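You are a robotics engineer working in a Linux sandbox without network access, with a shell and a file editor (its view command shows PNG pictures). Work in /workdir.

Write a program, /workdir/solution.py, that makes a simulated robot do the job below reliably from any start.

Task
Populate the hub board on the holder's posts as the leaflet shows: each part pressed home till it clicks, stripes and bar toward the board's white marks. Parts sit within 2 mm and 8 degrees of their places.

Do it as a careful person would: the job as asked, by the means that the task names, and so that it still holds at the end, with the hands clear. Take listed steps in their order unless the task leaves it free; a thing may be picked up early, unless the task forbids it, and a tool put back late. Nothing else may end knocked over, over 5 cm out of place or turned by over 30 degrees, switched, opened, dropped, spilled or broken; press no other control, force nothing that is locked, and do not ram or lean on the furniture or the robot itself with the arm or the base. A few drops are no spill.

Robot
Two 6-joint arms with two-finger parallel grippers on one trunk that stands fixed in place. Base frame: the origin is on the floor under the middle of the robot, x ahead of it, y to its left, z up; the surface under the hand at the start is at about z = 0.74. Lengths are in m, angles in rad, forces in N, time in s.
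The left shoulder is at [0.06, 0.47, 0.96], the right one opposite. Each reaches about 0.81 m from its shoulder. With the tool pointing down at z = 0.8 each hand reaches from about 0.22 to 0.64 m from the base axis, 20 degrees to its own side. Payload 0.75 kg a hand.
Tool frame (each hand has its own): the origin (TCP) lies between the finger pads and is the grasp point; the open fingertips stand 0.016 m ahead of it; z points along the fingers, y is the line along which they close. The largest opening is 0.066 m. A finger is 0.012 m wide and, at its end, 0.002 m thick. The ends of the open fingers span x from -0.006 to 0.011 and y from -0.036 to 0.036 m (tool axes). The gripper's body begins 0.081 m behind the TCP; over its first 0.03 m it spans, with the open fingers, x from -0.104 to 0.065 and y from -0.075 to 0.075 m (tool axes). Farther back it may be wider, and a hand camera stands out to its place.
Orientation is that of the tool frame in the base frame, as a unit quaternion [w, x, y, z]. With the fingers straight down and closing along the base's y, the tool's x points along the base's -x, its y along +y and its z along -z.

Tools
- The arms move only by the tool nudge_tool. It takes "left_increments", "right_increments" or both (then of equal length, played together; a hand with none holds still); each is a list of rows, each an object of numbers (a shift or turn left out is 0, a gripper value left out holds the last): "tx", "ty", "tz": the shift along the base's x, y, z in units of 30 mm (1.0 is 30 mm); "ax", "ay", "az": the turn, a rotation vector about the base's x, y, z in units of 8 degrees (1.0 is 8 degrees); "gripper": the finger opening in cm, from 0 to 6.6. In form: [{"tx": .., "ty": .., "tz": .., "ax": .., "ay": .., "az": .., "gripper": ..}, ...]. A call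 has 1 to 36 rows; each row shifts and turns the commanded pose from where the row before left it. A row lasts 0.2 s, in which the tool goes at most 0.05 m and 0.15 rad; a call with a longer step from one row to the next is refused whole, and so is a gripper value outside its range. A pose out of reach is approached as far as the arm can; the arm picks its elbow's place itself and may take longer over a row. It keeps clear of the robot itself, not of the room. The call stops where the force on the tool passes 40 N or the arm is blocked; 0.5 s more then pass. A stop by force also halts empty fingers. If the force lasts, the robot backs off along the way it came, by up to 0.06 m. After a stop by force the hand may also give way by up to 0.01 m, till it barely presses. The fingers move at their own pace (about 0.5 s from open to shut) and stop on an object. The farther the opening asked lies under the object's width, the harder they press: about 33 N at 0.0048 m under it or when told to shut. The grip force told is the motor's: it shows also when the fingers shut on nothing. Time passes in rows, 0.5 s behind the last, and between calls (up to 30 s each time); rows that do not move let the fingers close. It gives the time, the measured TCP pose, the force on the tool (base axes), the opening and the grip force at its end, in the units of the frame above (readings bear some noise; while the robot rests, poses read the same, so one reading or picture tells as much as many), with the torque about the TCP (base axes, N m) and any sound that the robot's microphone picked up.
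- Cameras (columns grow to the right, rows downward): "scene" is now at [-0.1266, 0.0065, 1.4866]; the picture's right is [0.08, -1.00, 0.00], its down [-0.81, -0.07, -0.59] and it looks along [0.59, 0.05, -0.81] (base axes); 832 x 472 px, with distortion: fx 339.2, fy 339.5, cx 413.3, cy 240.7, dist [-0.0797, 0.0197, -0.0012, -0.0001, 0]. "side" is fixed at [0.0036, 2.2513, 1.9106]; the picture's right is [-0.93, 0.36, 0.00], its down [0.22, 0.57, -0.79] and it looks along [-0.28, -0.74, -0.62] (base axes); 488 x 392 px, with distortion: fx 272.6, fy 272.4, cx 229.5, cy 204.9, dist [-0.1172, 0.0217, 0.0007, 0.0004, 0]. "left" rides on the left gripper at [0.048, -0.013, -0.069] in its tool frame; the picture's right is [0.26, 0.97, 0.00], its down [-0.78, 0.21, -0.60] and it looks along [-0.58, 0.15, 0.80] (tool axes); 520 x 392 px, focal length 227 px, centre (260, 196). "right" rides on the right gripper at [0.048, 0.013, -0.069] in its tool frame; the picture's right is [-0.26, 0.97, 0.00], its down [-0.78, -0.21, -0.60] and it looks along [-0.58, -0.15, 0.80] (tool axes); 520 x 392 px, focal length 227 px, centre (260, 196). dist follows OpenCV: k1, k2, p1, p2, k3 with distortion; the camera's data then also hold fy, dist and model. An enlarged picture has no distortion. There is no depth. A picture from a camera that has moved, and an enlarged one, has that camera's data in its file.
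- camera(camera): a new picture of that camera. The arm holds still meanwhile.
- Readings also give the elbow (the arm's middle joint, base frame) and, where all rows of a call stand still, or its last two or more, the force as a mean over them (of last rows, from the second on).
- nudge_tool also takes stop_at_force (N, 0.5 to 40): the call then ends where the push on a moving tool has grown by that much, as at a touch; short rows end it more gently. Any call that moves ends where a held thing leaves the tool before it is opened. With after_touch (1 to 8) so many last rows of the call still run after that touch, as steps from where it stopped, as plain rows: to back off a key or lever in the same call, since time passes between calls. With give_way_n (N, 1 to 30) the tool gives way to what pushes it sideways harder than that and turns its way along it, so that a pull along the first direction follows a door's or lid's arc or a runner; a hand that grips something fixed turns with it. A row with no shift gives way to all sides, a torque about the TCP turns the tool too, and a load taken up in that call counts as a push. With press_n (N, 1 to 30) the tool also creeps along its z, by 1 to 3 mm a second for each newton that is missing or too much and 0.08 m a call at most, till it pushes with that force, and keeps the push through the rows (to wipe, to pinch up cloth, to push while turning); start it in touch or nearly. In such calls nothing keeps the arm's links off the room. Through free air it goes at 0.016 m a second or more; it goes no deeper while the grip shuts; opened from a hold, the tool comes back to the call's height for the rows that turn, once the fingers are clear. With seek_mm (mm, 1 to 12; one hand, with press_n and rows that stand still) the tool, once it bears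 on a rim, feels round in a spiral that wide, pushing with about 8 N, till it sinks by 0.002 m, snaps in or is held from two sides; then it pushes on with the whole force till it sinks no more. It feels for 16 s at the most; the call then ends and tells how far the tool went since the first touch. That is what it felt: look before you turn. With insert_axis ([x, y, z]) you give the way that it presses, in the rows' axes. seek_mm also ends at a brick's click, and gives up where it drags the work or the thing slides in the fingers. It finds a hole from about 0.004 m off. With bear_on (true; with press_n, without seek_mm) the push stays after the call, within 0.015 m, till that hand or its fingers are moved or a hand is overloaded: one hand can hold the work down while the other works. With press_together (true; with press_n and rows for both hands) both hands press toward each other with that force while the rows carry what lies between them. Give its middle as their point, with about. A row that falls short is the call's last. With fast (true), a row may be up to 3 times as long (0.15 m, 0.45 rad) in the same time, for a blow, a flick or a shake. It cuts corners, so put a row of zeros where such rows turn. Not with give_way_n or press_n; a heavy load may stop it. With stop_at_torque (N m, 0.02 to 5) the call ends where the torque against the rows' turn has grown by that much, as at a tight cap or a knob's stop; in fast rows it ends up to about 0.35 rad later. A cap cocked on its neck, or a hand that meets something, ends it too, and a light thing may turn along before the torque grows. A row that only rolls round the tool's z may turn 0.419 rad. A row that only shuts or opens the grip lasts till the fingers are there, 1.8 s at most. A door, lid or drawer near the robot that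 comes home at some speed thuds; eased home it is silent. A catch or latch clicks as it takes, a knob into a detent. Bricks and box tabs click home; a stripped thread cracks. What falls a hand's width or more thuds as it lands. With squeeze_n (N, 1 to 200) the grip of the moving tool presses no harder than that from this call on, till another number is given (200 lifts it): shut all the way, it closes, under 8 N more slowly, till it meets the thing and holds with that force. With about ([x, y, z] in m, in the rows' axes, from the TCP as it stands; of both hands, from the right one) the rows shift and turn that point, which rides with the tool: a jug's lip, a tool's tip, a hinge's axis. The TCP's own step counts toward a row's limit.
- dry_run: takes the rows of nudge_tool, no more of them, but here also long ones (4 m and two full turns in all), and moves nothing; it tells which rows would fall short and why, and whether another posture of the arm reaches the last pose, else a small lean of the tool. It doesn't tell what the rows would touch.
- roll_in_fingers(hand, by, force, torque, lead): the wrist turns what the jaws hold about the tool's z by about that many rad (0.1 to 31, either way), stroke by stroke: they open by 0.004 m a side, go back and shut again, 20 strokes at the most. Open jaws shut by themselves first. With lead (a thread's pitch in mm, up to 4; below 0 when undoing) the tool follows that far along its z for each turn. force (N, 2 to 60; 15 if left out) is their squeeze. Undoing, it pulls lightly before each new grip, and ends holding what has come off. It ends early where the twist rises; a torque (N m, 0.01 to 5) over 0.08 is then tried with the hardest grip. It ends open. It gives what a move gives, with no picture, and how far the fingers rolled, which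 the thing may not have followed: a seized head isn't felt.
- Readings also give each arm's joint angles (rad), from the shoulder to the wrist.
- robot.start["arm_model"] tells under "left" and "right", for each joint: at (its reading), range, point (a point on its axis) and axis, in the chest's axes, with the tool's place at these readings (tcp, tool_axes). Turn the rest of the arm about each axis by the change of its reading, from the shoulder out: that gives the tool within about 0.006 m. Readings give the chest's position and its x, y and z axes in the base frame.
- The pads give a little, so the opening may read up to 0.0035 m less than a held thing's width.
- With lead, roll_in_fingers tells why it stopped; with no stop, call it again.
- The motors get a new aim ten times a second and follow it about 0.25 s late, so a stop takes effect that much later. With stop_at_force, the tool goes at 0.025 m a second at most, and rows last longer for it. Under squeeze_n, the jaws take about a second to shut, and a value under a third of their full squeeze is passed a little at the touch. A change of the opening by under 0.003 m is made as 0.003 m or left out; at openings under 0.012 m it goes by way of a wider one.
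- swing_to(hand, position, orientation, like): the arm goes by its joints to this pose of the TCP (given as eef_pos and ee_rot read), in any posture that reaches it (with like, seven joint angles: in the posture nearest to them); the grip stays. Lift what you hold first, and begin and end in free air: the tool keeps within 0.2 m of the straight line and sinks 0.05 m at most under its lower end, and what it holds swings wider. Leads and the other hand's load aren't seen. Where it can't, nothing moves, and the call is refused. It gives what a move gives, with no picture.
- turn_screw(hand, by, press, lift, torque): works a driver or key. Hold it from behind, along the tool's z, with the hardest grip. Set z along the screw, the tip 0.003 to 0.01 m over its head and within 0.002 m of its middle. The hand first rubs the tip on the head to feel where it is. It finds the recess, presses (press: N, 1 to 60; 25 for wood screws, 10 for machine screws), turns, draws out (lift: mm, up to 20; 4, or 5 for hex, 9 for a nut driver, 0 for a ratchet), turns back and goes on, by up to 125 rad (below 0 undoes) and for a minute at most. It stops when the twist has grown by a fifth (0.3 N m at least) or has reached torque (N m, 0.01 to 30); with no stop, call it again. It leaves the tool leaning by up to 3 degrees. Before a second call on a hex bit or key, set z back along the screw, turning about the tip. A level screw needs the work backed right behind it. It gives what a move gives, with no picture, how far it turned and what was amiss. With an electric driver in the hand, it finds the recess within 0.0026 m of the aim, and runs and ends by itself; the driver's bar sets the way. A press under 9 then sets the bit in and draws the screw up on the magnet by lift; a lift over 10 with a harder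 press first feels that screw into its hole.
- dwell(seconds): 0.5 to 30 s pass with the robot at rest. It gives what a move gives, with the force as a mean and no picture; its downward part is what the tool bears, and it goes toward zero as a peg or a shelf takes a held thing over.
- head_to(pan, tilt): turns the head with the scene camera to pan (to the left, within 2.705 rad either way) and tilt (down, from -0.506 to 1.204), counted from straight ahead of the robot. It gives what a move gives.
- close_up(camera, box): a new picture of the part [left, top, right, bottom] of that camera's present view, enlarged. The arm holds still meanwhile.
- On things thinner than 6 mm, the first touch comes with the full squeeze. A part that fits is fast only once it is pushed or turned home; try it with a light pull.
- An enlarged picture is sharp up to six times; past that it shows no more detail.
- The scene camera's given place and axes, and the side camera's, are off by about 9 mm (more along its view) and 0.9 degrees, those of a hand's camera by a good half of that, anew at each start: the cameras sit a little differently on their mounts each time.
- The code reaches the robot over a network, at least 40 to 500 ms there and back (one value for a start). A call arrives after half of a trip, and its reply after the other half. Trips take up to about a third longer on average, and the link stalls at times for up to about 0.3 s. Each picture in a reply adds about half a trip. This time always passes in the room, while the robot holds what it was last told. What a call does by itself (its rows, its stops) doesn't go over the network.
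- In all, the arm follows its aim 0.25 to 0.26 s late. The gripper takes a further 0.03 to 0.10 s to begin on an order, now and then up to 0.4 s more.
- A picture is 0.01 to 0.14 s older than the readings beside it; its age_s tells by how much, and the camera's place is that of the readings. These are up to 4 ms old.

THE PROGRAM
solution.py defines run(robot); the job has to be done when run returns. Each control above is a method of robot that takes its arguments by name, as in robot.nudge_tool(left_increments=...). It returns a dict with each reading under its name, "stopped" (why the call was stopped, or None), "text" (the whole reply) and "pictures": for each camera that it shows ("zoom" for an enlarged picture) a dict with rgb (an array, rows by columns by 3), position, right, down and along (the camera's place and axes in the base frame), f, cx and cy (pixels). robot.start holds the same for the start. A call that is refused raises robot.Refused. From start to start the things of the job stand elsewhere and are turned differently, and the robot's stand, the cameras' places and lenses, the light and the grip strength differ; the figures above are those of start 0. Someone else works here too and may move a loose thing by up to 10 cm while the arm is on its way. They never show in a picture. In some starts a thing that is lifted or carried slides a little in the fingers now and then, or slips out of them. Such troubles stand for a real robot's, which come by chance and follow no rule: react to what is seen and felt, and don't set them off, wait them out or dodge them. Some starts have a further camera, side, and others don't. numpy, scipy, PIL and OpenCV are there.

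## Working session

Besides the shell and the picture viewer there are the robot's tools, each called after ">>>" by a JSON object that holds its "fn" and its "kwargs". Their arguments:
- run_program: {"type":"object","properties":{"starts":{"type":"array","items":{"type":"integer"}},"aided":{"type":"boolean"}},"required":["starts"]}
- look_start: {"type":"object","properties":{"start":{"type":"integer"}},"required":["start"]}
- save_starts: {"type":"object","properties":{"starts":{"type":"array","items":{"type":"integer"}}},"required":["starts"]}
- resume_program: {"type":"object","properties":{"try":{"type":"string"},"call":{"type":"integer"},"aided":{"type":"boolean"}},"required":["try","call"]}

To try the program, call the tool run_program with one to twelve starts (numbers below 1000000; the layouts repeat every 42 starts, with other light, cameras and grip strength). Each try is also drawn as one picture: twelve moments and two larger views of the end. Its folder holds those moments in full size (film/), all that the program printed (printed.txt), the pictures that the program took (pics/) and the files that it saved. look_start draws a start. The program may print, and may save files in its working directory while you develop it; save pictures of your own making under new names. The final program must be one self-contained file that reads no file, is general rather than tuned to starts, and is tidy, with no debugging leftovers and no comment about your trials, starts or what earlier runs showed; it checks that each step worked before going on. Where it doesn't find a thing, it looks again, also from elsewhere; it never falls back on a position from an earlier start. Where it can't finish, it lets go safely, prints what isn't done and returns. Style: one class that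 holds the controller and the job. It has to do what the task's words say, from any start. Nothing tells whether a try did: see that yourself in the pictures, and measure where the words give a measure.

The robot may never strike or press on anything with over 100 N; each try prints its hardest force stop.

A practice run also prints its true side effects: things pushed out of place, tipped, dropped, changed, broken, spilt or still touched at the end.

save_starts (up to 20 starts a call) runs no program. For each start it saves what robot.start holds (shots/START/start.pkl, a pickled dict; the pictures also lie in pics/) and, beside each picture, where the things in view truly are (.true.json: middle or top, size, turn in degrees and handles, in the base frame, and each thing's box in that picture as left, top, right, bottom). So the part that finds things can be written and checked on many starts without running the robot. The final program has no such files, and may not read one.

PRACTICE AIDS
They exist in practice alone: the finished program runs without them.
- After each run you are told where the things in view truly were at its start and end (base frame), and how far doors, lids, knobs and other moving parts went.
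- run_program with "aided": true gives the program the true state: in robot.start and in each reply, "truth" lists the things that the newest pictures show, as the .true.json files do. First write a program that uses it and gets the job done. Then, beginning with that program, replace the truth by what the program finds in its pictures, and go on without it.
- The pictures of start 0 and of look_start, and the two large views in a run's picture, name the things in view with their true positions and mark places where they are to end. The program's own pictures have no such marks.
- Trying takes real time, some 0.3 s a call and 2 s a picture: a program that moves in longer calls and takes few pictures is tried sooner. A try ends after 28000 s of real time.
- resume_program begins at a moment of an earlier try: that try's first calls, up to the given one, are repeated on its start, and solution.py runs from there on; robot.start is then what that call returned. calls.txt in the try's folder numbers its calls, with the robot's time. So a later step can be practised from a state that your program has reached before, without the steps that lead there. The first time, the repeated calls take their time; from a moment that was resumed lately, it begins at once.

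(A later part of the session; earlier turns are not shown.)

>>> {"fn": "run_program", "kwargs": {"starts": [0,7,2,31], "aided": true}}

```text
start 0: the program ran to its end; ended at 868 s after 370 calls; force stops 0; side effects: none; picture: runs/039_start0/film.png
truly, at the start (base frame, m): large hub board middle [0.516, 0.145, 0.769], turned -90.0 degrees; upright usb socket middle [0.322, 0.211, 0.753], turned -118.0 degrees; small capacitor middle [0.329, -0.122, 0.754], turned 101.0 degrees; square usb socket middle [0.297, 0.115, 0.755], turned -147.0 degrees; box fuse middle [0.344, 0.031, 0.752], turned -138.0 degrees; small capacitor middle [0.536, -0.104, 0.754], turned -45.0 degrees; large capacitor middle [0.326, -0.052, 0.756], turned 38.0 degrees; upright usb socket middle [0.32, -0.006, 0.753], turned 173.0 degrees; tall crystal middle [0.322, -0.084, 0.752], turned -12.0 degrees; small capacitor middle [0.308, 0.068, 0.754], turned 59.0 degrees; upright usb socket middle [0.477, -0.134, 0.753], turned -34.0 degrees; power jack middle [0.358, 0.077, 0.755], turned 143.0 degrees; chip module middle [0.259, -0.167, 0.746], turned 103.0 degrees; small capacitor middle [0.52, -0.248, 0.744], turned -148.0 degrees; box fuse middle [0.441, 0.141, 0.752], turned -164.0 degrees; choke coil middle [0.549, -0.161, 0.756], turned 37.0 degrees
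truly, at the end (base frame, m): large hub board middle [0.47, -0.006, 0.772], turned -90.0 degrees; upright usb socket middle [0.322, 0.211, 0.753], turned -118.0 degrees; box fuse middle [0.609, 0.183, 0.742], turned -11.0 degrees; square usb socket middle [0.297, 0.115, 0.755], turned -147.0 degrees; box fuse middle [0.447, 0.008, 0.772], turned 89.0 degrees; small capacitor middle [0.536, -0.104, 0.754], turned -45.0 degrees; large capacitor middle [0.326, -0.052, 0.756], turned 38.0 degrees; upright usb socket middle [0.32, -0.006, 0.753], turned 173.0 degrees; tall crystal middle [0.486, -0.006, 0.774], turned -90.0 degrees; small capacitor middle [0.308, 0.068, 0.754], turned 59.0 degrees; upright usb socket middle [0.517, -0.188, 0.753], turned -35.0 degrees; box fuse middle [0.447, 0.036, 0.772], turned -90.0 degrees; power jack middle [0.358, 0.077, 0.755], turned 148.0 degrees; chip module middle [0.51, -0.006, 0.778], turned -90.0 degrees; box fuse middle [0.441, 0.141, 0.752], turned -164.0 degrees; upright usb socket middle [0.286, -0.234, 0.747], turned -9.0 degrees

start 7: the program ran to its end; ended at 458 s after 205 calls; force stops 0; side effects: none; picture: runs/039_start7/film.png
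truly, at the start (base frame, m): large hub board middle [0.516, 0.045, 0.769], turned -90.0 degrees; upright usb socket middle [0.281, 0.069, 0.751], turned -3.0 degrees; small capacitor middle [0.34, -0.108, 0.754], turned -57.0 degrees; square usb socket middle [0.274, 0.046, 0.746], turned -96.0 degrees; box fuse middle [0.299, -0.115, 0.752], turned 26.0 degrees; small capacitor middle [0.324, -0.143, 0.754], turned 14.0 degrees; large capacitor middle [0.586, -0.115, 0.756], turned 6.0 degrees; upright usb socket middle [0.44, 0.09, 0.753], turned -77.0 degrees; small capacitor middle [0.359, -0.147, 0.754], turned -61.0 degrees; upright usb socket middle [0.487, -0.252, 0.753], turned -70.0 degrees; box fuse middle [0.485, -0.377, 0.742], turned -174.0 degrees; power jack middle [0.568, -0.07, 0.755], turned 105.0 degrees; chip module middle [0.325, -0.23, 0.756], turned -34.0 degrees; small capacitor middle [0.321, -0.381, 0.744], turned -4.0 degrees; box fuse middle [0.332, -0.066, 0.752], turned -117.0 degrees; choke coil middle [0.443, -0.255, 0.763], turned -90.0 degrees
truly, at the end (base frame, m): large hub board middle [0.516, 0.045, 0.769], turned -90.0 degrees; upright usb socket middle [0.281, 0.069, 0.751], turned -3.0 degrees; small capacitor middle [0.34, -0.108, 0.754], turned -57.0 degrees; box fuse middle [0.412, 0.122, 0.744], turned 38.0 degrees; square usb socket middle [0.274, 0.046, 0.746], turned -96.0 degrees; box fuse middle [0.299, -0.115, 0.752], turned 26.0 degrees; small capacitor middle [0.324, -0.143, 0.754], turned 14.0 degrees; large capacitor middle [0.586, -0.115, 0.756], turned 6.0 degrees; upright usb socket middle [0.44, 0.09, 0.753], turned -77.0 degrees; tall crystal middle [0.604, -0.036, 0.742], turned -9.0 degrees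; small capacitor middle [0.359, -0.147, 0.754], turned -61.0 degrees; upright usb socket middle [0.487, -0.252, 0.753], turned -70.0 degrees; power jack middle [0.568, -0.07, 0.755], turned 105.0 degrees; chip module middle [0.325, -0.23, 0.756], turned -34.0 degrees; box fuse middle [0.332, -0.066, 0.752], turned -117.0 degrees; choke coil middle [0.443, -0.255, 0.763], turned -90.0 degrees

start 2: the program ran to its end; ended at 1287 s after 504 calls; force stops 0; side effects: none; picture: runs/039_start2/film.png
truly, at the start (base frame, m): large hub board middle [0.516, 0.245, 0.769], turned -90.0 degrees; upright usb socket middle [0.602, 0.165, 0.743], turned -169.0 degrees; small capacitor middle [0.269, 0.226, 0.744], turned -47.0 degrees; square usb socket middle [0.311, 0.313, 0.755], turned 44.0 degrees; small capacitor middle [0.348, 0.119, 0.754], turned -154.0 degrees; large capacitor middle [0.369, 0.049, 0.756], turned -17.0 degrees; upright usb socket middle [0.301, 0.031, 0.753], turned 170.0 degrees; tall crystal middle [0.562, -0.001, 0.752], turned -72.0 degrees; small capacitor middle [0.322, 0.184, 0.754], turned 164.0 degrees; upright usb socket middle [0.304, -0.057, 0.753], turned -113.0 degrees; box fuse middle [0.322, -0.148, 0.742], turned -69.0 degrees; power jack middle [0.33, 0.016, 0.755], turned -23.0 degrees; chip module middle [0.484, -0.088, 0.756], turned 95.0 degrees; small capacitor middle [0.398, -0.142, 0.744], turned -173.0 degrees; box fuse middle [0.331, -0.012, 0.752], turned -69.0 degrees; choke coil middle [0.492, -0.046, 0.756], turned 124.0 degrees
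truly, at the end (base frame, m): large hub board middle [0.47, 0.096, 0.772], turned -90.0 degrees; small capacitor middle [0.269, 0.226, 0.744], turned -47.0 degrees; square usb socket middle [0.311, 0.313, 0.755], turned 44.0 degrees; small capacitor middle [0.348, 0.118, 0.754], turned -65.0 degrees; large capacitor middle [0.369, 0.05, 0.756], turned 63.0 degrees; upright usb socket middle [0.301, 0.031, 0.753], turned 170.0 degrees; tall crystal middle [0.486, 0.096, 0.774], turned 98.0 degrees; small capacitor middle [0.322, 0.185, 0.754], turned 87.0 degrees; upright usb socket middle [0.304, -0.057, 0.753], turned -112.0 degrees; power jack middle [0.329, 0.016, 0.755], turned -27.0 degrees; small capacitor middle [0.398, -0.142, 0.744], turned -173.0 degrees; box fuse middle [0.369, -0.072, 0.76], turned -170.0 degrees; upright usb socket middle [0.55, -0.093, 0.753], turned -55.0 degrees; hub kit board middle [0.441, 0.095, 0.752], turned -90.0 degrees; board holder middle [0.47, 0.096, 0.761], turned -90.0 degrees; hub board leaflet middle [0.772, 0.101, 0.873], turned -100.0 degrees

start 31: the program ran to its end; ended at 829 s after 362 calls; force stops 0; side effects: hb crystal0 is still touched; picture: runs/039_start31/film.png
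truly, at the start (base frame, m): large hub board middle [0.566, 0.245, 0.769], turned -90.0 degrees; upright usb socket middle [0.414, 0.157, 0.753], turned 66.0 degrees; small capacitor middle [0.39, 0.175, 0.754], turned 11.0 degrees; box fuse middle [0.391, 0.045, 0.752], turned -15.0 degrees; square usb socket middle [0.529, -0.005, 0.755], turned -54.0 degrees; box fuse middle [0.33, 0.214, 0.742], turned 146.0 degrees; small capacitor middle [0.432, 0.1, 0.754], turned -2.0 degrees; large capacitor middle [0.434, 0.179, 0.756], turned 5.0 degrees; upright usb socket middle [0.652, 0.257, 0.743], turned 30.0 degrees; tall crystal middle [0.492, 0.234, 0.752], turned 135.0 degrees; small capacitor middle [0.351, 0.168, 0.754], turned 146.0 degrees; upright usb socket middle [0.349, -0.037, 0.753], turned 89.0 degrees; box fuse middle [0.334, -0.129, 0.742], turned 90.0 degrees; power jack middle [0.383, 0.077, 0.755], turned 152.0 degrees; chip module middle [0.519, -0.04, 0.756], turned 86.0 degrees; small capacitor middle [0.555, -0.133, 0.744], turned -109.0 degrees
truly, at the end (base frame, m): large hub board middle [0.521, 0.095, 0.772], turned -90.0 degrees; upright usb socket middle [0.414, 0.157, 0.753], turned 66.0 degrees; small capacitor middle [0.39, 0.175, 0.754], turned 75.0 degrees; box fuse middle [0.391, 0.045, 0.752], turned -15.0 degrees; square usb socket middle [0.529, -0.005, 0.755], turned -54.0 degrees; box fuse middle [0.33, 0.214, 0.742], turned 146.0 degrees; small capacitor middle [0.432, 0.101, 0.754], turned 52.0 degrees; large capacitor middle [0.434, 0.18, 0.756], turned 88.0 degrees; upright usb socket middle [0.652, 0.257, 0.743], turned 30.0 degrees; tall crystal middle [0.356, 0.023, 0.793], turned -28.0 degrees; small capacitor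 middle [0.351, 0.168, 0.754], turned 80.0 degrees; upright usb socket middle [0.349, -0.037, 0.753], turned 89.0 degrees; power jack middle [0.382, 0.077, 0.755], turned 157.0 degrees; chip module middle [0.561, 0.095, 0.778], turned -90.0 degrees; small capacitor middle [0.555, -0.133, 0.744], turned -109.0 degrees; box fuse middle [0.635, 0.147, 0.752], turned -92.0 degrees
```

```bash
cd /workdir; ls; wc -l src/*; ls runs | tail
```

```text
build.sh
dev
pics
runs
shots
solution.py
src
start0
tmp
   288 src/a_geom.py
   253 src/b_kit.py
   346 src/c_vision.py
   192 src/d_plan.py
   433 src/e_job.py
   226 src/f_find.py
   344 src/g_parts.py
  2082 total
036_start24
036_start31
036_start7
037_start0
037_start7
038_start0
039_start0
039_start2
039_start31
039_start7
```

```bash
cd /workdir; cat src/a_geom.py src/b_kit.py
```

```text
"""Populate the hub board on the holder's posts, in the leaflet's order.

Each arm first calibrates itself on the hole patterns of the board and the foams. Parts are found
and measured by fitting edge models to enlarged pictures. A part is picked up as it lies, passed
from hand to hand until the hold suits its seat, felt into its holes while the free hand's camera
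watches, and pressed till it snaps.

Lengths are in mm, angles in rad and forces in N. Poses are 4 x 4 matrices; most helpers take
stacks of them. A part's frame has its origin under its body, z up and x along its pins.
"""
from collections import Counter
from functools import lru_cache
from itertools import product
from types import SimpleNamespace as Record

import cv2
import numpy as np
from scipy import sparse
from scipy.ndimage import map_coordinates, median_filter
from scipy.optimize import least_squares
from scipy.spatial import cKDTree
from scipy.spatial.transform import Rotation

# ---------------------------------------------------------------- poses

EX, EY, EZ = np.eye(3)
ORIGIN = np.zeros(3)


def norm(v):
    return np.linalg.norm(v, axis=-1)


def unit(v):
    return np.asarray(v) / (norm(v)[..., None] + 1e-9)


def pose(rotation=np.eye(3), place=ORIGIN):
    out = np.zeros(np.broadcast_shapes(np.shape(rotation)[:-2], np.shape(place)[:-1]) + (4, 4))
    out[..., :3, :3], out[..., :3, 3], out[..., 3, 3] = rotation, place, 1
    return out


def shift(place):
    return pose(place=place)


def turn(vector):
    """Rotation by a rotation vector."""
    return spin(unit(vector), norm(vector))


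def spin(axis, angle):
    K, angle = np.cross(np.eye(3), np.asarray(axis)[..., None, :]), np.asarray(angle)[..., None, None]
    return pose(np.eye(3) + np.sin(angle) * K + (1 - np.cos(angle)) * (K @ K))


def twist(T):
    """Rotation vector of a pose."""
    return Rotation.from_matrix(T[..., :3, :3].reshape(-1, 3, 3)).as_rotvec().reshape(T.shape[:-2] + (3,))


def inverse(T):
    R = np.swapaxes(T[..., :3, :3], -1, -2)
    return pose(R, -(R @ T[..., :3, 3:])[..., 0])


def apply(T, points):
    """A point, or a list of points, under each of the poses."""
    points = np.asarray(points)
    if points.ndim == 1:
        return T[..., :3, :3] @ points + T[..., :3, 3]
    return points @ np.swapaxes(T[..., :3, :3], -1, -2) + T[..., None, :3, 3]


def about(rotation, point):
    return shift(point) @ rotation @ shift(-np.asarray(point))


def frame(z, x, place=ORIGIN):
    """The pose with this z axis whose x axis is nearest to x."""
    z = unit(z)
    y = unit(np.cross(z, x))
    return pose(np.stack(np.broadcast_arrays(np.cross(y, z), y, z), -1), place)


def heading(T):
    return np.arctan2(T[..., 1, 0], T[..., 0, 0])


def direction(azimuth, elevation=0.):
    c = np.cos(elevation)
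    return np.stack(np.broadcast_arrays(c * np.cos(azimuth), c * np.sin(azimuth), np.sin(elevation)), -1)


def grid(*axes):
    """All combinations of the axes' values, one array for each axis."""
    return [a.ravel() for a in np.meshgrid(*axes, indexing='ij')]


# ---------------------------------------------------------------- the arms

HANDS = ('left', 'right')
OTHER = {'left': 'right', 'right': 'left'}
SIDE = {'left': 1, 'right': -1}
SHOULDER = {h: np.array([60., 470. * SIDE[h], 960.]) for h in HANDS}
SENSE = {'left': np.array([-1., 1, 1, -1, 1, -1]), 'right': np.ones(6)}
UPPER_ARM, FOREARM, WRIST_TO_TCP, ELBOW_OFFSET = 305.8, 300., 199.7, .1961
JOINT_LOW = np.array([-3., -1.75, .5, -2.95, .2, -2.95])
JOINT_HIGH = np.array([3., 1.19, 2.9, 2.95, 2.05, 2.95])
SLACK = np.array([2.5, 14.7, 6.3, 2.9, 2.9, 3.]) * 1e-3     # how far friction holds a joint behind its aim
PLATFORM = (216., 868.)                                     # its front and its top, with the robot's margin
STIFFNESS = np.array([170., 240, 330, 70, 170, 30]) * 1e3
SAG_LOAD = np.array([0, 11., 4, 5, 5, 0])                   # the weight at the hand that each joint gives way to
CAMERA = {h: frame([-.5772, .1532 * s, .8021], [.2566 * s, .9665, 0], [47.8, -12.9 * s, -69.2])
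          for h, s in SIDE.items()}
FOCAL, PICTURE = 227.4, np.array([520., 392.])


def chain(hand, q):
    """Nominal pose of the tool, and the axes and origins of the joints."""
    q = q * SENSE[hand]
    base = spin(EZ, q[..., 0])
    fore = base @ spin(EY, q[..., 1] + q[..., 2])
    roll = fore @ spin(EZ, q[..., 3])
    tool = roll @ spin(EY, q[..., 4]) @ spin(EZ, q[..., 5])
    elbow = SHOULDER[hand] + UPPER_ARM * (base @ spin(EY, q[..., 1] + ELBOW_OFFSET))[..., :3, 2]
    wrist = elbow + FOREARM * fore[..., :3, 2]
    tool[..., :3, 3] = wrist + WRIST_TO_TCP * tool[..., :3, 2]
    axes = [T[..., :3, i] for T, i in zip((base, base, base, fore, roll, tool), (2, 1, 1, 2, 1, 2))]
    origins = np.broadcast_arrays(SHOULDER[hand], SHOULDER[hand], elbow, wrist, wrist, wrist)
    return tool, np.stack(axes, -2) * SENSE[hand][:, None], np.stack(origins, -2)


def forward(hand, q):
    return chain(hand, q)[0]


def jacobian(hand, q, point=ORIGIN):
    tool, axes, origins = chain(hand, q)
    return np.swapaxes(np.concatenate([np.cross(axes, apply(tool, point)[..., None, :] - origins), axes], -1), -1, -2)


def commanded(hand, aims):
    """The poses to command so that the soft joints, under the arm's weight, pull toward these angles."""
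    return forward(hand, aims + SAG_LOAD * jacobian(hand, aims, -130 * EZ)[..., 2, :] / STIFFNESS)


def backward(hand, T):
    """Nominal joint angles for a pose of the tool; the arm is stretched where that is too far."""
    w = apply(T, -WRIST_TO_TCP * EZ) - SHOULDER[hand]
    d = norm(w)
    pan, dip = np.arctan2(w[..., 1], w[..., 0]), np.arctan2(norm(w[..., :2]), w[..., 2])
    upper, fore = (np.arccos(np.clip((a * a + d * d - b * b) / (2 * a * d), -1, 1))
                   for a, b in ((UPPER_ARM, FOREARM), (FOREARM, UPPER_ARM)))
    M = inverse(spin(EZ, pan) @ spin(EY, dip + fore)) @ T
    return SENSE[hand] * np.stack([
        pan, dip - upper - ELBOW_OFFSET, fore + upper + ELBOW_OFFSET, np.arctan2(M[..., 1, 2], M[..., 0, 2]),
        np.arccos(np.clip(M[..., 2, 2], -1, 1)), np.arctan2(M[..., 2, 1], -M[..., 2, 0])], -1)


def sharpen(hand, q, q_doubt, T, turn_doubt):
    """Roughly known joint angles, improved by a reading of the tool's nominal pose."""
    seen, weight = forward(hand, q), np.repeat([20, 1 / turn_doubt], 3)
    error = np.r_[T[:3, 3] - seen[:3, 3], twist(T @ inverse(seen))]
    A = jacobian(hand, q) * weight[:, None]
    return q + np.linalg.solve(A.T @ A + np.eye(6) / q_doubt ** 2, A.T @ (error * weight))


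def eased(hand, path, pace):
    """Steps of at most pace mm along a path of joint angles, starting and ending gently."""
    T = forward(hand, path)
    rows = np.max([norm(np.diff(T[:, :3, 3], axis=0)) / pace, norm(twist(T[1:] @ inverse(T[:-1]))) / .12,
                   np.abs(np.diff(path, axis=0)).max(1) / .22], 0)
    rows = np.r_[0, np.cumsum(rows + 1e-9)]
    count = int(rows[-1] + 2 * min(rows[-1], 1)) + 1
    speed = np.minimum(np.minimum(np.arange(count), np.arange(count)[::-1]) * .4 + .25, 1)
    return np.stack([np.interp(np.cumsum(speed) / speed.sum() * rows[-1], rows, joint) for joint in path.T], -1)


def corrections(hand, x):
    """Joint offsets, true stand of the arm and true camera mount from 18 calibration values."""
    stand = shift(x[..., 15:18]) @ about(turn(x[..., 12:15]), SHOULDER[hand])
    mount = shift(x[..., 9:12]) @ about(turn(x[..., 6:9]), CAMERA[hand][:3, 3]) @ CAMERA[hand]
    return x[..., :6], stand, mount


def camera_pose(hand, q, x):
    offsets, stand, mount = corrections(hand, x)
    return stand @ forward(hand, q + offsets) @ mount


CALIBRATION_SPREAD = np.r_[[.015] * 3, [.06] * 3, [.008] * 3, [6.] * 3, [.008] * 3, [7.] * 3]

# ---------------------------------------------------------------- the gripper's shape, in the tool's frame

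TIP_LOW, TIP_HIGH, TIP_END, TIP_THICK = -1.4, 8.6, 16.1, 1.75
FLARE_LOW, FLARE_HIGH, FLARE_INNER, FLARE_OUTER = .41, .21, .105, .40
TIP = np.array([(TIP_LOW + TIP_HIGH) / 2, 0, TIP_END])
BODY = ((-27, 29, -75, 75, -101, -71), (-104, -56, -22, 22, -138, -91), (-113, -27, -22, 22, -126, -91),
        (29, 65, -24, 24, -100, -66), (-45, 45, -36, 36, -215, -101))
BALLS = np.array([(4, 0, 8, 14), (2, 0, -15, 26), (0, 0, -48, 42), (50, 0, -80, 26), (-85, 0, -113, 38),
                  (-45, 0, -110, 30), (0, 0, -135, 48), (0, 0, -195, 48)]
                 + [(0, y, -86, 33) for y in (-58, -20, 20, 58)], float)


def finger_point(side, gap, across, outward, back):
    """A point of a finger: across and outward run from 0 to 1, back counts mm from its end."""
    low, high = TIP_LOW - FLARE_LOW * back, TIP_HIGH + FLARE_HIGH * back + .11 * np.maximum(back - 20, 0)
    inner, outer = FLARE_INNER * back, TIP_THICK + FLARE_OUTER * back
    y = side * (gap / 2 + inner + outward * (outer - inner))
    return np.stack(np.broadcast_arrays(low + across * (high - low), y, TIP_END - back), -1)


def finger_solids(gap, travel=0.):
    """Both fingers as half-spaces n.p <= c, swept from gap to gap + travel."""
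    solids = []
    for side in (-1, 1):
        normals = unit([(0, 0, 1), (-1, 0, FLARE_LOW), (1, 0, FLARE_HIGH + .04), (0, -side, -FLARE_INNER),
                        (0, side, FLARE_OUTER), (0, 0, -1)])
        points = [(0, 0, TIP_END), (TIP_LOW, 0, TIP_END), (TIP_HIGH, 0, TIP_END), (0, side * gap / 2, TIP_END),
                  (0, side * ((gap + travel) / 2 + TIP_THICK), TIP_END), (0, 0, -72)]
        solids.append((normals, (normals * points).sum(1)))
    return solids


BODY_SOLIDS = [(np.kron(np.eye(3), [[-1], [1]]), np.array(box) * np.tile([-1, 1], 3)) for box in BODY]


def placed(T, solids):
    return [(normals @ T[:3, :3].T, offsets + normals @ T[:3, :3].T @ T[:3, 3]) for normals, offsets in solids]


def distance_to(solids, points):
    """A lower bound of each point's distance from the solids, below zero inside."""
    return np.min([(points @ normals.T - offsets).max(-1) for normals, offsets in solids], 0)


@lru_cache(None)
def finger_skin(gap, travel):
    """Points on the edges of both fingers, swept from gap to gap + travel."""
    ends = [finger_point(side, gap + travel * outward, across, outward, 0.) for side in (-1, 1)
            for across, outward in product(np.linspace(0, 1, 7), np.linspace(0, 1, 4)) if across % 1 * (outward % 1) == 0]
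    backs = np.array([1.3, 2.6, 4, 5.5, 7.5, 10, 13, 17, 22, 29, 38, 50])
    return np.vstack(ends + [finger_point(side, gap + travel * outward, across, outward, backs)
                             for side, across, outward in product((-1, 1), (0, 1), (0, 1))])


def body_skin(step):
    points = []
    for box in np.reshape(BODY, (-1, 3, 2)):
        p = np.stack(grid(*[np.linspace(a, b, int((b - a) / step) + 2) for a, b in box]), -1)
        points.append(p[distance_to(BODY_SOLIDS, p) > -1])
    return np.vstack(points)


BODY_SKIN = body_skin(30)
OUTLINE = np.vstack([body_skin(999), finger_point(*grid((-1, 1), [66], (0, 1), [1], [0])), [TIP + 22 * EZ]])


def arm_balls(hand, q, first=0):
    """Centres and radii of balls that enclose the hand and the forearm; the first three are the fingers."""
    tool, _, origins = chain(hand, q)
    fore = origins[..., 3:4, :] + np.linspace(.15, 1, 6)[:, None] * (origins[..., 2:3, :] - origins[..., 3:4, :])
    return np.concatenate([apply(tool, BALLS[first:, :3]), fore], -2), np.r_[BALLS[first:, 3], [50] * 6]


def gap_between(a, b):
    """The least distance between two sets of balls."""
    return (norm(a[0][..., :, None, :] - b[0][..., None, :, :]) - a[1][:, None] - b[1]).min((-2, -1))


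def over_platform(hand, q):
    """How far the arm stays above the space that the robot keeps free over its own platform."""
    centres = arm_balls(hand, q)[0]
    return np.maximum(centres[..., 2] - PLATFORM[1], 4 * (centres[..., 0] - PLATFORM[0])).min(-1)


def strain(hand, q):
    """A cost for postures near the arm's limits; infinite beyond them, or where the arm meets the robot."""
    fold = -85 * np.sin(q[:, 4]) * np.cos(q[:, 5]) - 87 * np.cos(q[:, 4])
    room = np.minimum(q - JOINT_LOW, JOINT_HIGH - q)
    cost = (np.maximum(1 - room / [.1, .1, .65, .2, .3, .2], 0) ** 2 * [1, 1, 8, 1, 1, 1]).sum(1)
    cost[(room < 0).any(1) | (fold > 95)] = np.inf
    live = np.flatnonzero(cost < np.inf)
    above = over_platform(hand, q[live])
    cost[live] += np.where(above > 3, 3 * np.maximum(1 - above / 25, 0) ** 2, np.inf)
    return cost


# ---------------------------------------------------------------- the kit

TABLE, MAT_TOP, FOAM_TOP, HOLDER_TOP, BOARD_ON_RISERS, BOARD_ON_POSTS = 740., 750., 757.8, 753., 765.6, 768.4
SAFE_HEIGHT = 800.          # the hand's outline stays above this while it swings
MAT_SIZE, FOAM_SIZE, HOLDER_SIZE, BOARD_SIZE = (440, 300), (112, 116), (150, 140), (120, 110)
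BOARD_START, HOLDER_PLACE = (-150, 75), (0, 30)
RISER_SIZE, RISER_PLACES = (12, 84), ((-178, 75), (-122, 75))
FOAM_PLACE = {'left foam': (-150, -72), 'right foam': (150, -40)}
FOAM_SEATS = {'left foam': 'fuse usb fuse host fuse small_cap usb small_cap fuse',
              'right foam': 'fuse coil usb jack chip small_cap small_cap usb fuse'}
POSTS = np.array([(u, v, 0.) for u in (-55, 55) for v in (-50, 50)])
HEADER_SIZE, HEADER_OFFSET, CHIP_SEAT = (21.4, 3., 8.5), 7.62, (0, 40)


def pair(x):
    return [(-x, 0), (x, 0)]


# size: the body; pins and fine: places of the long and the short pins; hole: radii of a long pin and its hole;
# outline: what the board prints round the seat; turns: how many ways round the part may sit.
PARTS = {name: Record(**{'round': False, 'fine': [], 'turns': 1, 'colour': None, **data}) for name, data in dict(
    chip=dict(size=(22, 19, 4.1), pins=[(2.54 * (i - 3.5), s * HEADER_OFFSET) for i in range(8) for s in (-1, 1)],
              hole=(.34, .5), outline=(23.8, 20.8), colour='green'),
    crystal=dict(size=(10.3, 4, 13), pins=pair(2.44), hole=(.37, .65), outline=(12.6, 5.9), turns=2),
    fuse=dict(size=(8.4, 4, 8.55), pins=pair(2.54), hole=(.38, .65), outline=(9.9, 5.8), turns=2, colour='red'),
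    small_cap=dict(size=(7.9, 7.9, 12), pins=pair(1.75), hole=(.35, .65), outline=(5.7,), round=True, colour='blue'),
    coil=dict(size=(12, 12, 14), pins=pair(3.75), hole=(.42, .65), outline=(6.75,), round=True, turns=2,
              colour='copper'),
    large_cap=dict(size=(12.3, 12.3, 20.2), pins=pair(2.5), hole=(.4, .65), outline=(7.95,), round=True,
                   colour='black'),
    jack=dict(size=(9.6, 10, 14.1), pins=pair(3.2) + [(0, 3.2)], hole=(.57, .9), outline=(11.5, 11.4),
              colour='black'),
    host=dict(size=(12, 10.8, 15.55), pins=pair(5.4), fine=list(product((-1.25, 1.25), (1.2, 3.4))),
              hole=(.58, .9), outline=(13.4, 12.3)),
    usb=dict(size=(14.25, 6.2, 14.5), pins=pair(6.5), fine=[(x, 2) for x in (-3.5, -1, 1, 3.5)],
             hole=(.55, .9), outline=(15.4, 7.3)),
).items()}
PIN_LENGTH, FINE_LENGTH, CHIP_PIN_LENGTH, CHIP_SPACER = 4.35, 3.5, 5.5, 2.5

COLUMNS = (-42, -14, 14, 42)
STEPS = [[('chip', *CHIP_SEAT), ('crystal', 0, 16)],
         [('fuse', u, -23) for u in COLUMNS],
         [('small_cap', u, -4) for u in COLUMNS],
         [('coil', 30, 17), ('large_cap', -30, 17)],
         [('jack', 37, 41), ('host', -37, 41)],
         [('usb', u, -42) for u in COLUMNS]]
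SEATS = [seat for step in STEPS for seat in step]


def pin_length(kind):
    return CHIP_PIN_LENGTH if kind == 'chip' else PIN_LENGTH


def seat_pose(seat):
    """Where a part sits when it is home, in the board's frame."""
    kind, u, v = seat
    return shift([u, v, HEADER_SIZE[2] if kind == 'chip' else 0])


def hole_pattern(seats):
    return np.array([(u + x, v + y, 0) for kind, u, v in seats for x, y in PARTS[kind].pins + PARTS[kind].fine])


HOLES = {name: hole_pattern([(kind, 40 * (i % 3 - 1), 42 * (1 - i // 3)) for i, kind in enumerate(kinds.split())])
         for name, kinds in FOAM_SEATS.items()}
HOLES['board on risers'] = HOLES['board'] = hole_pattern(SEATS[1:])

# ---------------------------------------------------------------- edge models
# An edge element is a row: place (3), tangent (3), radius if it is the limb of a rounded shape, weight.


def line(a, b, weight=1., limb=0., step=1.2):
    a, b = np.array(a, float), np.array(b, float)
    n = max(1, round(norm(b - a) / step))
    along = (np.arange(n) + .5) / n
    return np.c_[a + along[:, None] * (b - a), np.tile([*unit(b - a), limb, weight * norm(b - a) / n], (n, 1))]


def limbs(a, b, radius, weight=1.):
    return np.vstack([line(a, b, weight, side * radius, 1.) for side in (-1, 1)])


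def ring(radius, centre, weight=1., arc=(0, 2 * np.pi), step=1.2):
    length = radius * (arc[1] - arc[0])
    n = max(round(length / step), round(1.3 * (arc[1] - arc[0])))
    angle = arc[0] + (np.arange(n) + .5) * (arc[1] - arc[0]) / n
    return np.c_[centre + radius * direction(angle), direction(angle + np.pi / 2),
                 np.tile([0, weight * length / n], (n, 1))]


def rectangle(size, centre, weight=1., step=1.4):
    corners = [centre + np.array([i * size[0], j * size[1], 0]) / 2 for i, j in ((-1, -1), (1, -1), (1, 1), (-1, 1))]
    return np.vstack([line(corners[i - 1], corners[i], weight, step=step) for i in range(4)])


def box(size, foot=ORIGIN, weight=1., bevel=0.):
    corners = np.stack(grid((-1, 1), (-1, 1), (-1, 1)), -1) * (np.array(size) / 2 - bevel) + foot + size[2] / 2 * EZ
    ends = [(corners[i], corners[i | bit]) for i in range(8) for bit in (1, 2, 4) if not i & bit]
    return np.vstack([limbs(a, b, bevel, weight) if bevel else line(a, b, weight, step=1.4) for a, b in ends])


def pin_edges(places, radius, length, weight):
    edges = np.vstack([limbs((x, y, .4 - length), (x, y, -.3), radius, weight) for x, y in places])
    edges[:, 6] *= np.clip((edges[:, 2] + length) / 2.2 + .25, 0, 1)
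    return edges


def block(size, foot=ORIGIN):
    """An upright box as a solid: x, y, bottom, top, half width, half depth (0 for a cylinder)."""
    return foot[0], foot[1], foot[2], foot[2] + size[2], size[0] / 2, size[1] / 2


def edge_model(edges, solids=(), middle=ORIGIN, paint=()):
    return Record(edges=np.vstack(edges).astype(np.float32), solids=solids, middle=np.array(middle, float), paint=paint)


def sleeve(radius, angles, heights):
    """Points on a cylinder, each with its normal."""
    angle, z = grid(angles, heights)
    return np.c_[radius * direction(angle) + np.outer(z, EZ), direction(angle)]


def faces(size, foot=ORIGIN):
    """Points on a box, each with its normal."""
    a, b = grid((-.6, 0, .6), (-.6, 0, .6))
    return np.vstack([np.c_[(side * n + np.outer(a, np.roll(n, 1)) + np.outer(b, np.roll(n, 2)) + EZ) * size / 2 + foot,
                            np.tile(side * n, (len(a), 1))] for n in np.eye(3) for side in (-1, 1)])


@lru_cache(None)
def part_model(kind):
    """Edges, solids and patches of colour (colour, weight, points with normals) of a part."""
    part = PARTS[kind]
    (width, depth, height), radius = part.size, part.size[0] / 2
    edges = [pin_edges(part.pins, part.hole[0], pin_length(kind), {'chip': .4, 'coil': 2.5}.get(kind, 1.5))]
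    solids, paint, circle = [block(part.size)], [], np.arange(12) * np.pi / 6
    if part.fine:
        edges += [pin_edges(part.fine, .31, FINE_LENGTH, 1.5), rectangle(part.size, (height - 8.8) * EZ, .3)]
    if kind == 'chip':
        card, feet = (width, depth, height - CHIP_SPACER), [s * HEADER_OFFSET * EY for s in (-1, 1)]
        blocks = [(card, CHIP_SPACER * EZ), ((9.9, 3.9, 1.6), np.array([.9, 0, height]))]
        blocks += [((20.3, 2.54, CHIP_SPACER), foot) for foot in feet]
        edges += [box(*piece, weight) for piece, weight in zip(blocks, (1, .4, .6, .6))]
        edges += [rectangle((3.2, 11.2), np.array([-9, 0, height]))]
        solids = [block(*piece) for piece in blocks]
        bar = np.array([(-9, y, height, 0, 0, 1) for y in np.linspace(-4, 4, 9)])
        paint = [('green', 8, faces((width - 3, depth, card[2]), CHIP_SPACER * EZ)), ('white', 25, bar), ('dim', 25, bar * [-1, 1, 1, 1, 1, 1])]
    elif kind == 'crystal':
        x = (width - depth) / 2
        for r, z, weight in ((2., height, 1), (2.35, 0, 1), (2.35, .8, .5)):
            edges += [line((-x, s * r, z), (x, s * r, z), weight) for s in (-1, 1)]
            edges += [ring(r, (s * x, 0, z), weight, (-s * np.pi / 2, (2 - s) * np.pi / 2)) for s in (-1, 1)]
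        edges += [limbs((s * x, 0, .8), (s * x, 0, height), 2.) for s in (-1, 1)]
        solids = [(0, 0, 0, height, x + .2, 2.)] + [(s * x, 0, 0, height, 2., 0) for s in (-1, 1)]
    elif kind == 'coil':
        flanges = ((0, 2.5), (height - 2.5, height))
        edges += [ring(radius, z * EZ) for z in np.ravel(flanges)] + [limbs(a * EZ, b * EZ, radius) for a, b in flanges]
        edges += [limbs(2.5 * EZ, (height - 2.5) * EZ, 5.65, .5)]
        solids = [(0, 0, a, b, radius, 0) for a, b in flanges] + [(0, 0, 0, height, 5.65, 0)]
        paint = [('copper', 20, sleeve(5.65, circle, (4, 6, 8, 10)))]
    elif part.round:
        half, low, high = .6, 2.85 if kind == 'small_cap' else 3.4, height - .52
        edges += [limbs(2.5 * EZ, (height - .3) * EZ, radius), ring(radius - .2, (height - .1) * EZ),
                  ring(radius - .25, .15 * EZ)] + [ring(radius, z * EZ, 1, (-half, half)) for z in (low, high)]
        edges += [line(radius * direction(a) + low * EZ, radius * direction(a) + high * EZ) for a in (-half, half)]
        solids, levels = [(0, 0, .3, height - .2, radius - .2, 0)], np.linspace(low + 1, high - 1, 5)
        paint = [(part.colour, 20, sleeve(radius, circle[2:-1], levels)),
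                 ('white', 15, sleeve(radius, (-.35, 0, .35), levels)),
                 ('dim', 15, sleeve(radius, np.pi + np.array([-.35, 0, .35]), levels))]
    elif kind == 'fuse':
        edges += [box(part.size, bevel=.4)]
        solids = [block((width, depth - .5, height - .5), .25 * EZ), block((width - .5, depth, height - .5), .25 * EZ),
                  block((width - .5, depth - .5, height))]
        paint = [('red', 20, faces(part.size))]
    else:
        edges += [box(part.size)]
        paint = [('black', 15, faces(part.size))] if kind == 'jack' else []
    return edge_model(edges, solids, (height - pin_length(kind)) / 2 * EZ, paint)


@lru_cache(None)
def board_model(filled=()):
    """The board's print and headers, with the parts that fill these seats standing in the way."""
    feet = [np.r_[CHIP_SEAT, 0] + s * HEADER_OFFSET * EY for s in (-1, 1)]
    edges = [box(HEADER_SIZE, foot, .7) for foot in feet] + [ring(4., post, .5) for post in POSTS]
    edges += [rectangle(BOARD_SIZE, ORIGIN, .2, 2.)]
    for kind, u, v in SEATS:
        part, centre = PARTS[kind], np.array([u, v, 0.])
        for size in (np.array(part.outline) + margin * len(part.outline) for margin in (-.2, .2)):
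            edges += [rectangle(size, centre, .4) if len(size) == 2 else ring(size[0], centre, .4, step=1.5)]
        if kind != 'chip':
            for places, r, weight in ((part.pins, part.hole[1], 1), (part.fine, .5, .3)):
                for x, y in places:
                    edges += [ring(r, centre + (x, y, 0), 2), ring(r + .6, centre + (x, y, 0), weight)]
    solids = [block(HEADER_SIZE, foot) for foot in feet]
    for seat in filled:
        x, y, low, high, a, b = block(PARTS[seat[0]].size, seat_pose(seat)[:3, 3] - .3 * EZ)
        solids.append((x, y, low, high, a, 0 if PARTS[seat[0]].round else b))
    return edge_model(edges, solids)


def finger_model(gap):
    edges, corners = [], ((0, 0), (1, 0), (1, 1), (0, 1))
    for side, i in product((-1, 1), range(4)):
        end = finger_point(side, gap, *corners[i], 0.)
        edges += [line(finger_point(side, gap, *corners[i - 1], 0.), end, 1.5, step=.9),
                  line(end, finger_point(side, gap, *corners[i], 16.), .7)]
    return edge_model(edges, middle=TIP)


@lru_cache(None)
def holder_model():
    thickness = HOLDER_TOP - MAT_TOP
    return edge_model([box((*HOLDER_SIZE, thickness), -thickness * EZ)], [block((*HOLDER_SIZE, thickness), -thickness * EZ)])


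@lru_cache(None)
def hull_points(kind):
    """Points whose hull is the part."""
    points = [(x, y, -pin_length(kind)) for x, y in PARTS[kind].pins]
    for x, y, bottom, top, a, b in part_model(kind).solids:
        rim = np.stack(grid((-a, a), (-b, b), [0]), -1) if b else a * direction(np.arange(24) * np.pi / 12)
        points += [*(rim + (x, y, bottom)), *(rim + (x, y, top))]
    return np.array(points)


def middle_of(kind, T):
    return apply(T, part_model(kind).middle)


def resting_faces(kind):
    """The directions, in a part's frame, that can point up while it rests."""
    if kind == 'chip':
        return np.array([EZ, -EZ, EY, -EY, EX, -EX])
    count = 18 if PARTS[kind].round else 4
    return np.vstack([direction(np.arange(count) * 2 * np.pi / count), -EZ, EZ])


@lru_cache(None)
def resting_attitudes(kind):
    up = resting_faces(kind)
    return (spin(EZ, np.arange(45) * 2 * np.pi / 45)[:, None] @ inverse(frame(up, np.roll(up, 1, 1) + .01))).reshape(-1, 4, 4)


def levelling(kind, T):
    """The rotation vectors that would lay a part, at each of these poses, on the nearest face."""
    up, faces = T[..., 2, :3], resting_faces(kind)
    face = faces[np.argmax(up @ faces.T, -1)]
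    if PARTS[kind].round:
        face = np.where(face[..., 2:] == 0, unit(up * [1, 1, 0]), face)
    return np.cross((T[..., :3, :3] @ face[..., None])[..., 0], EZ)
```

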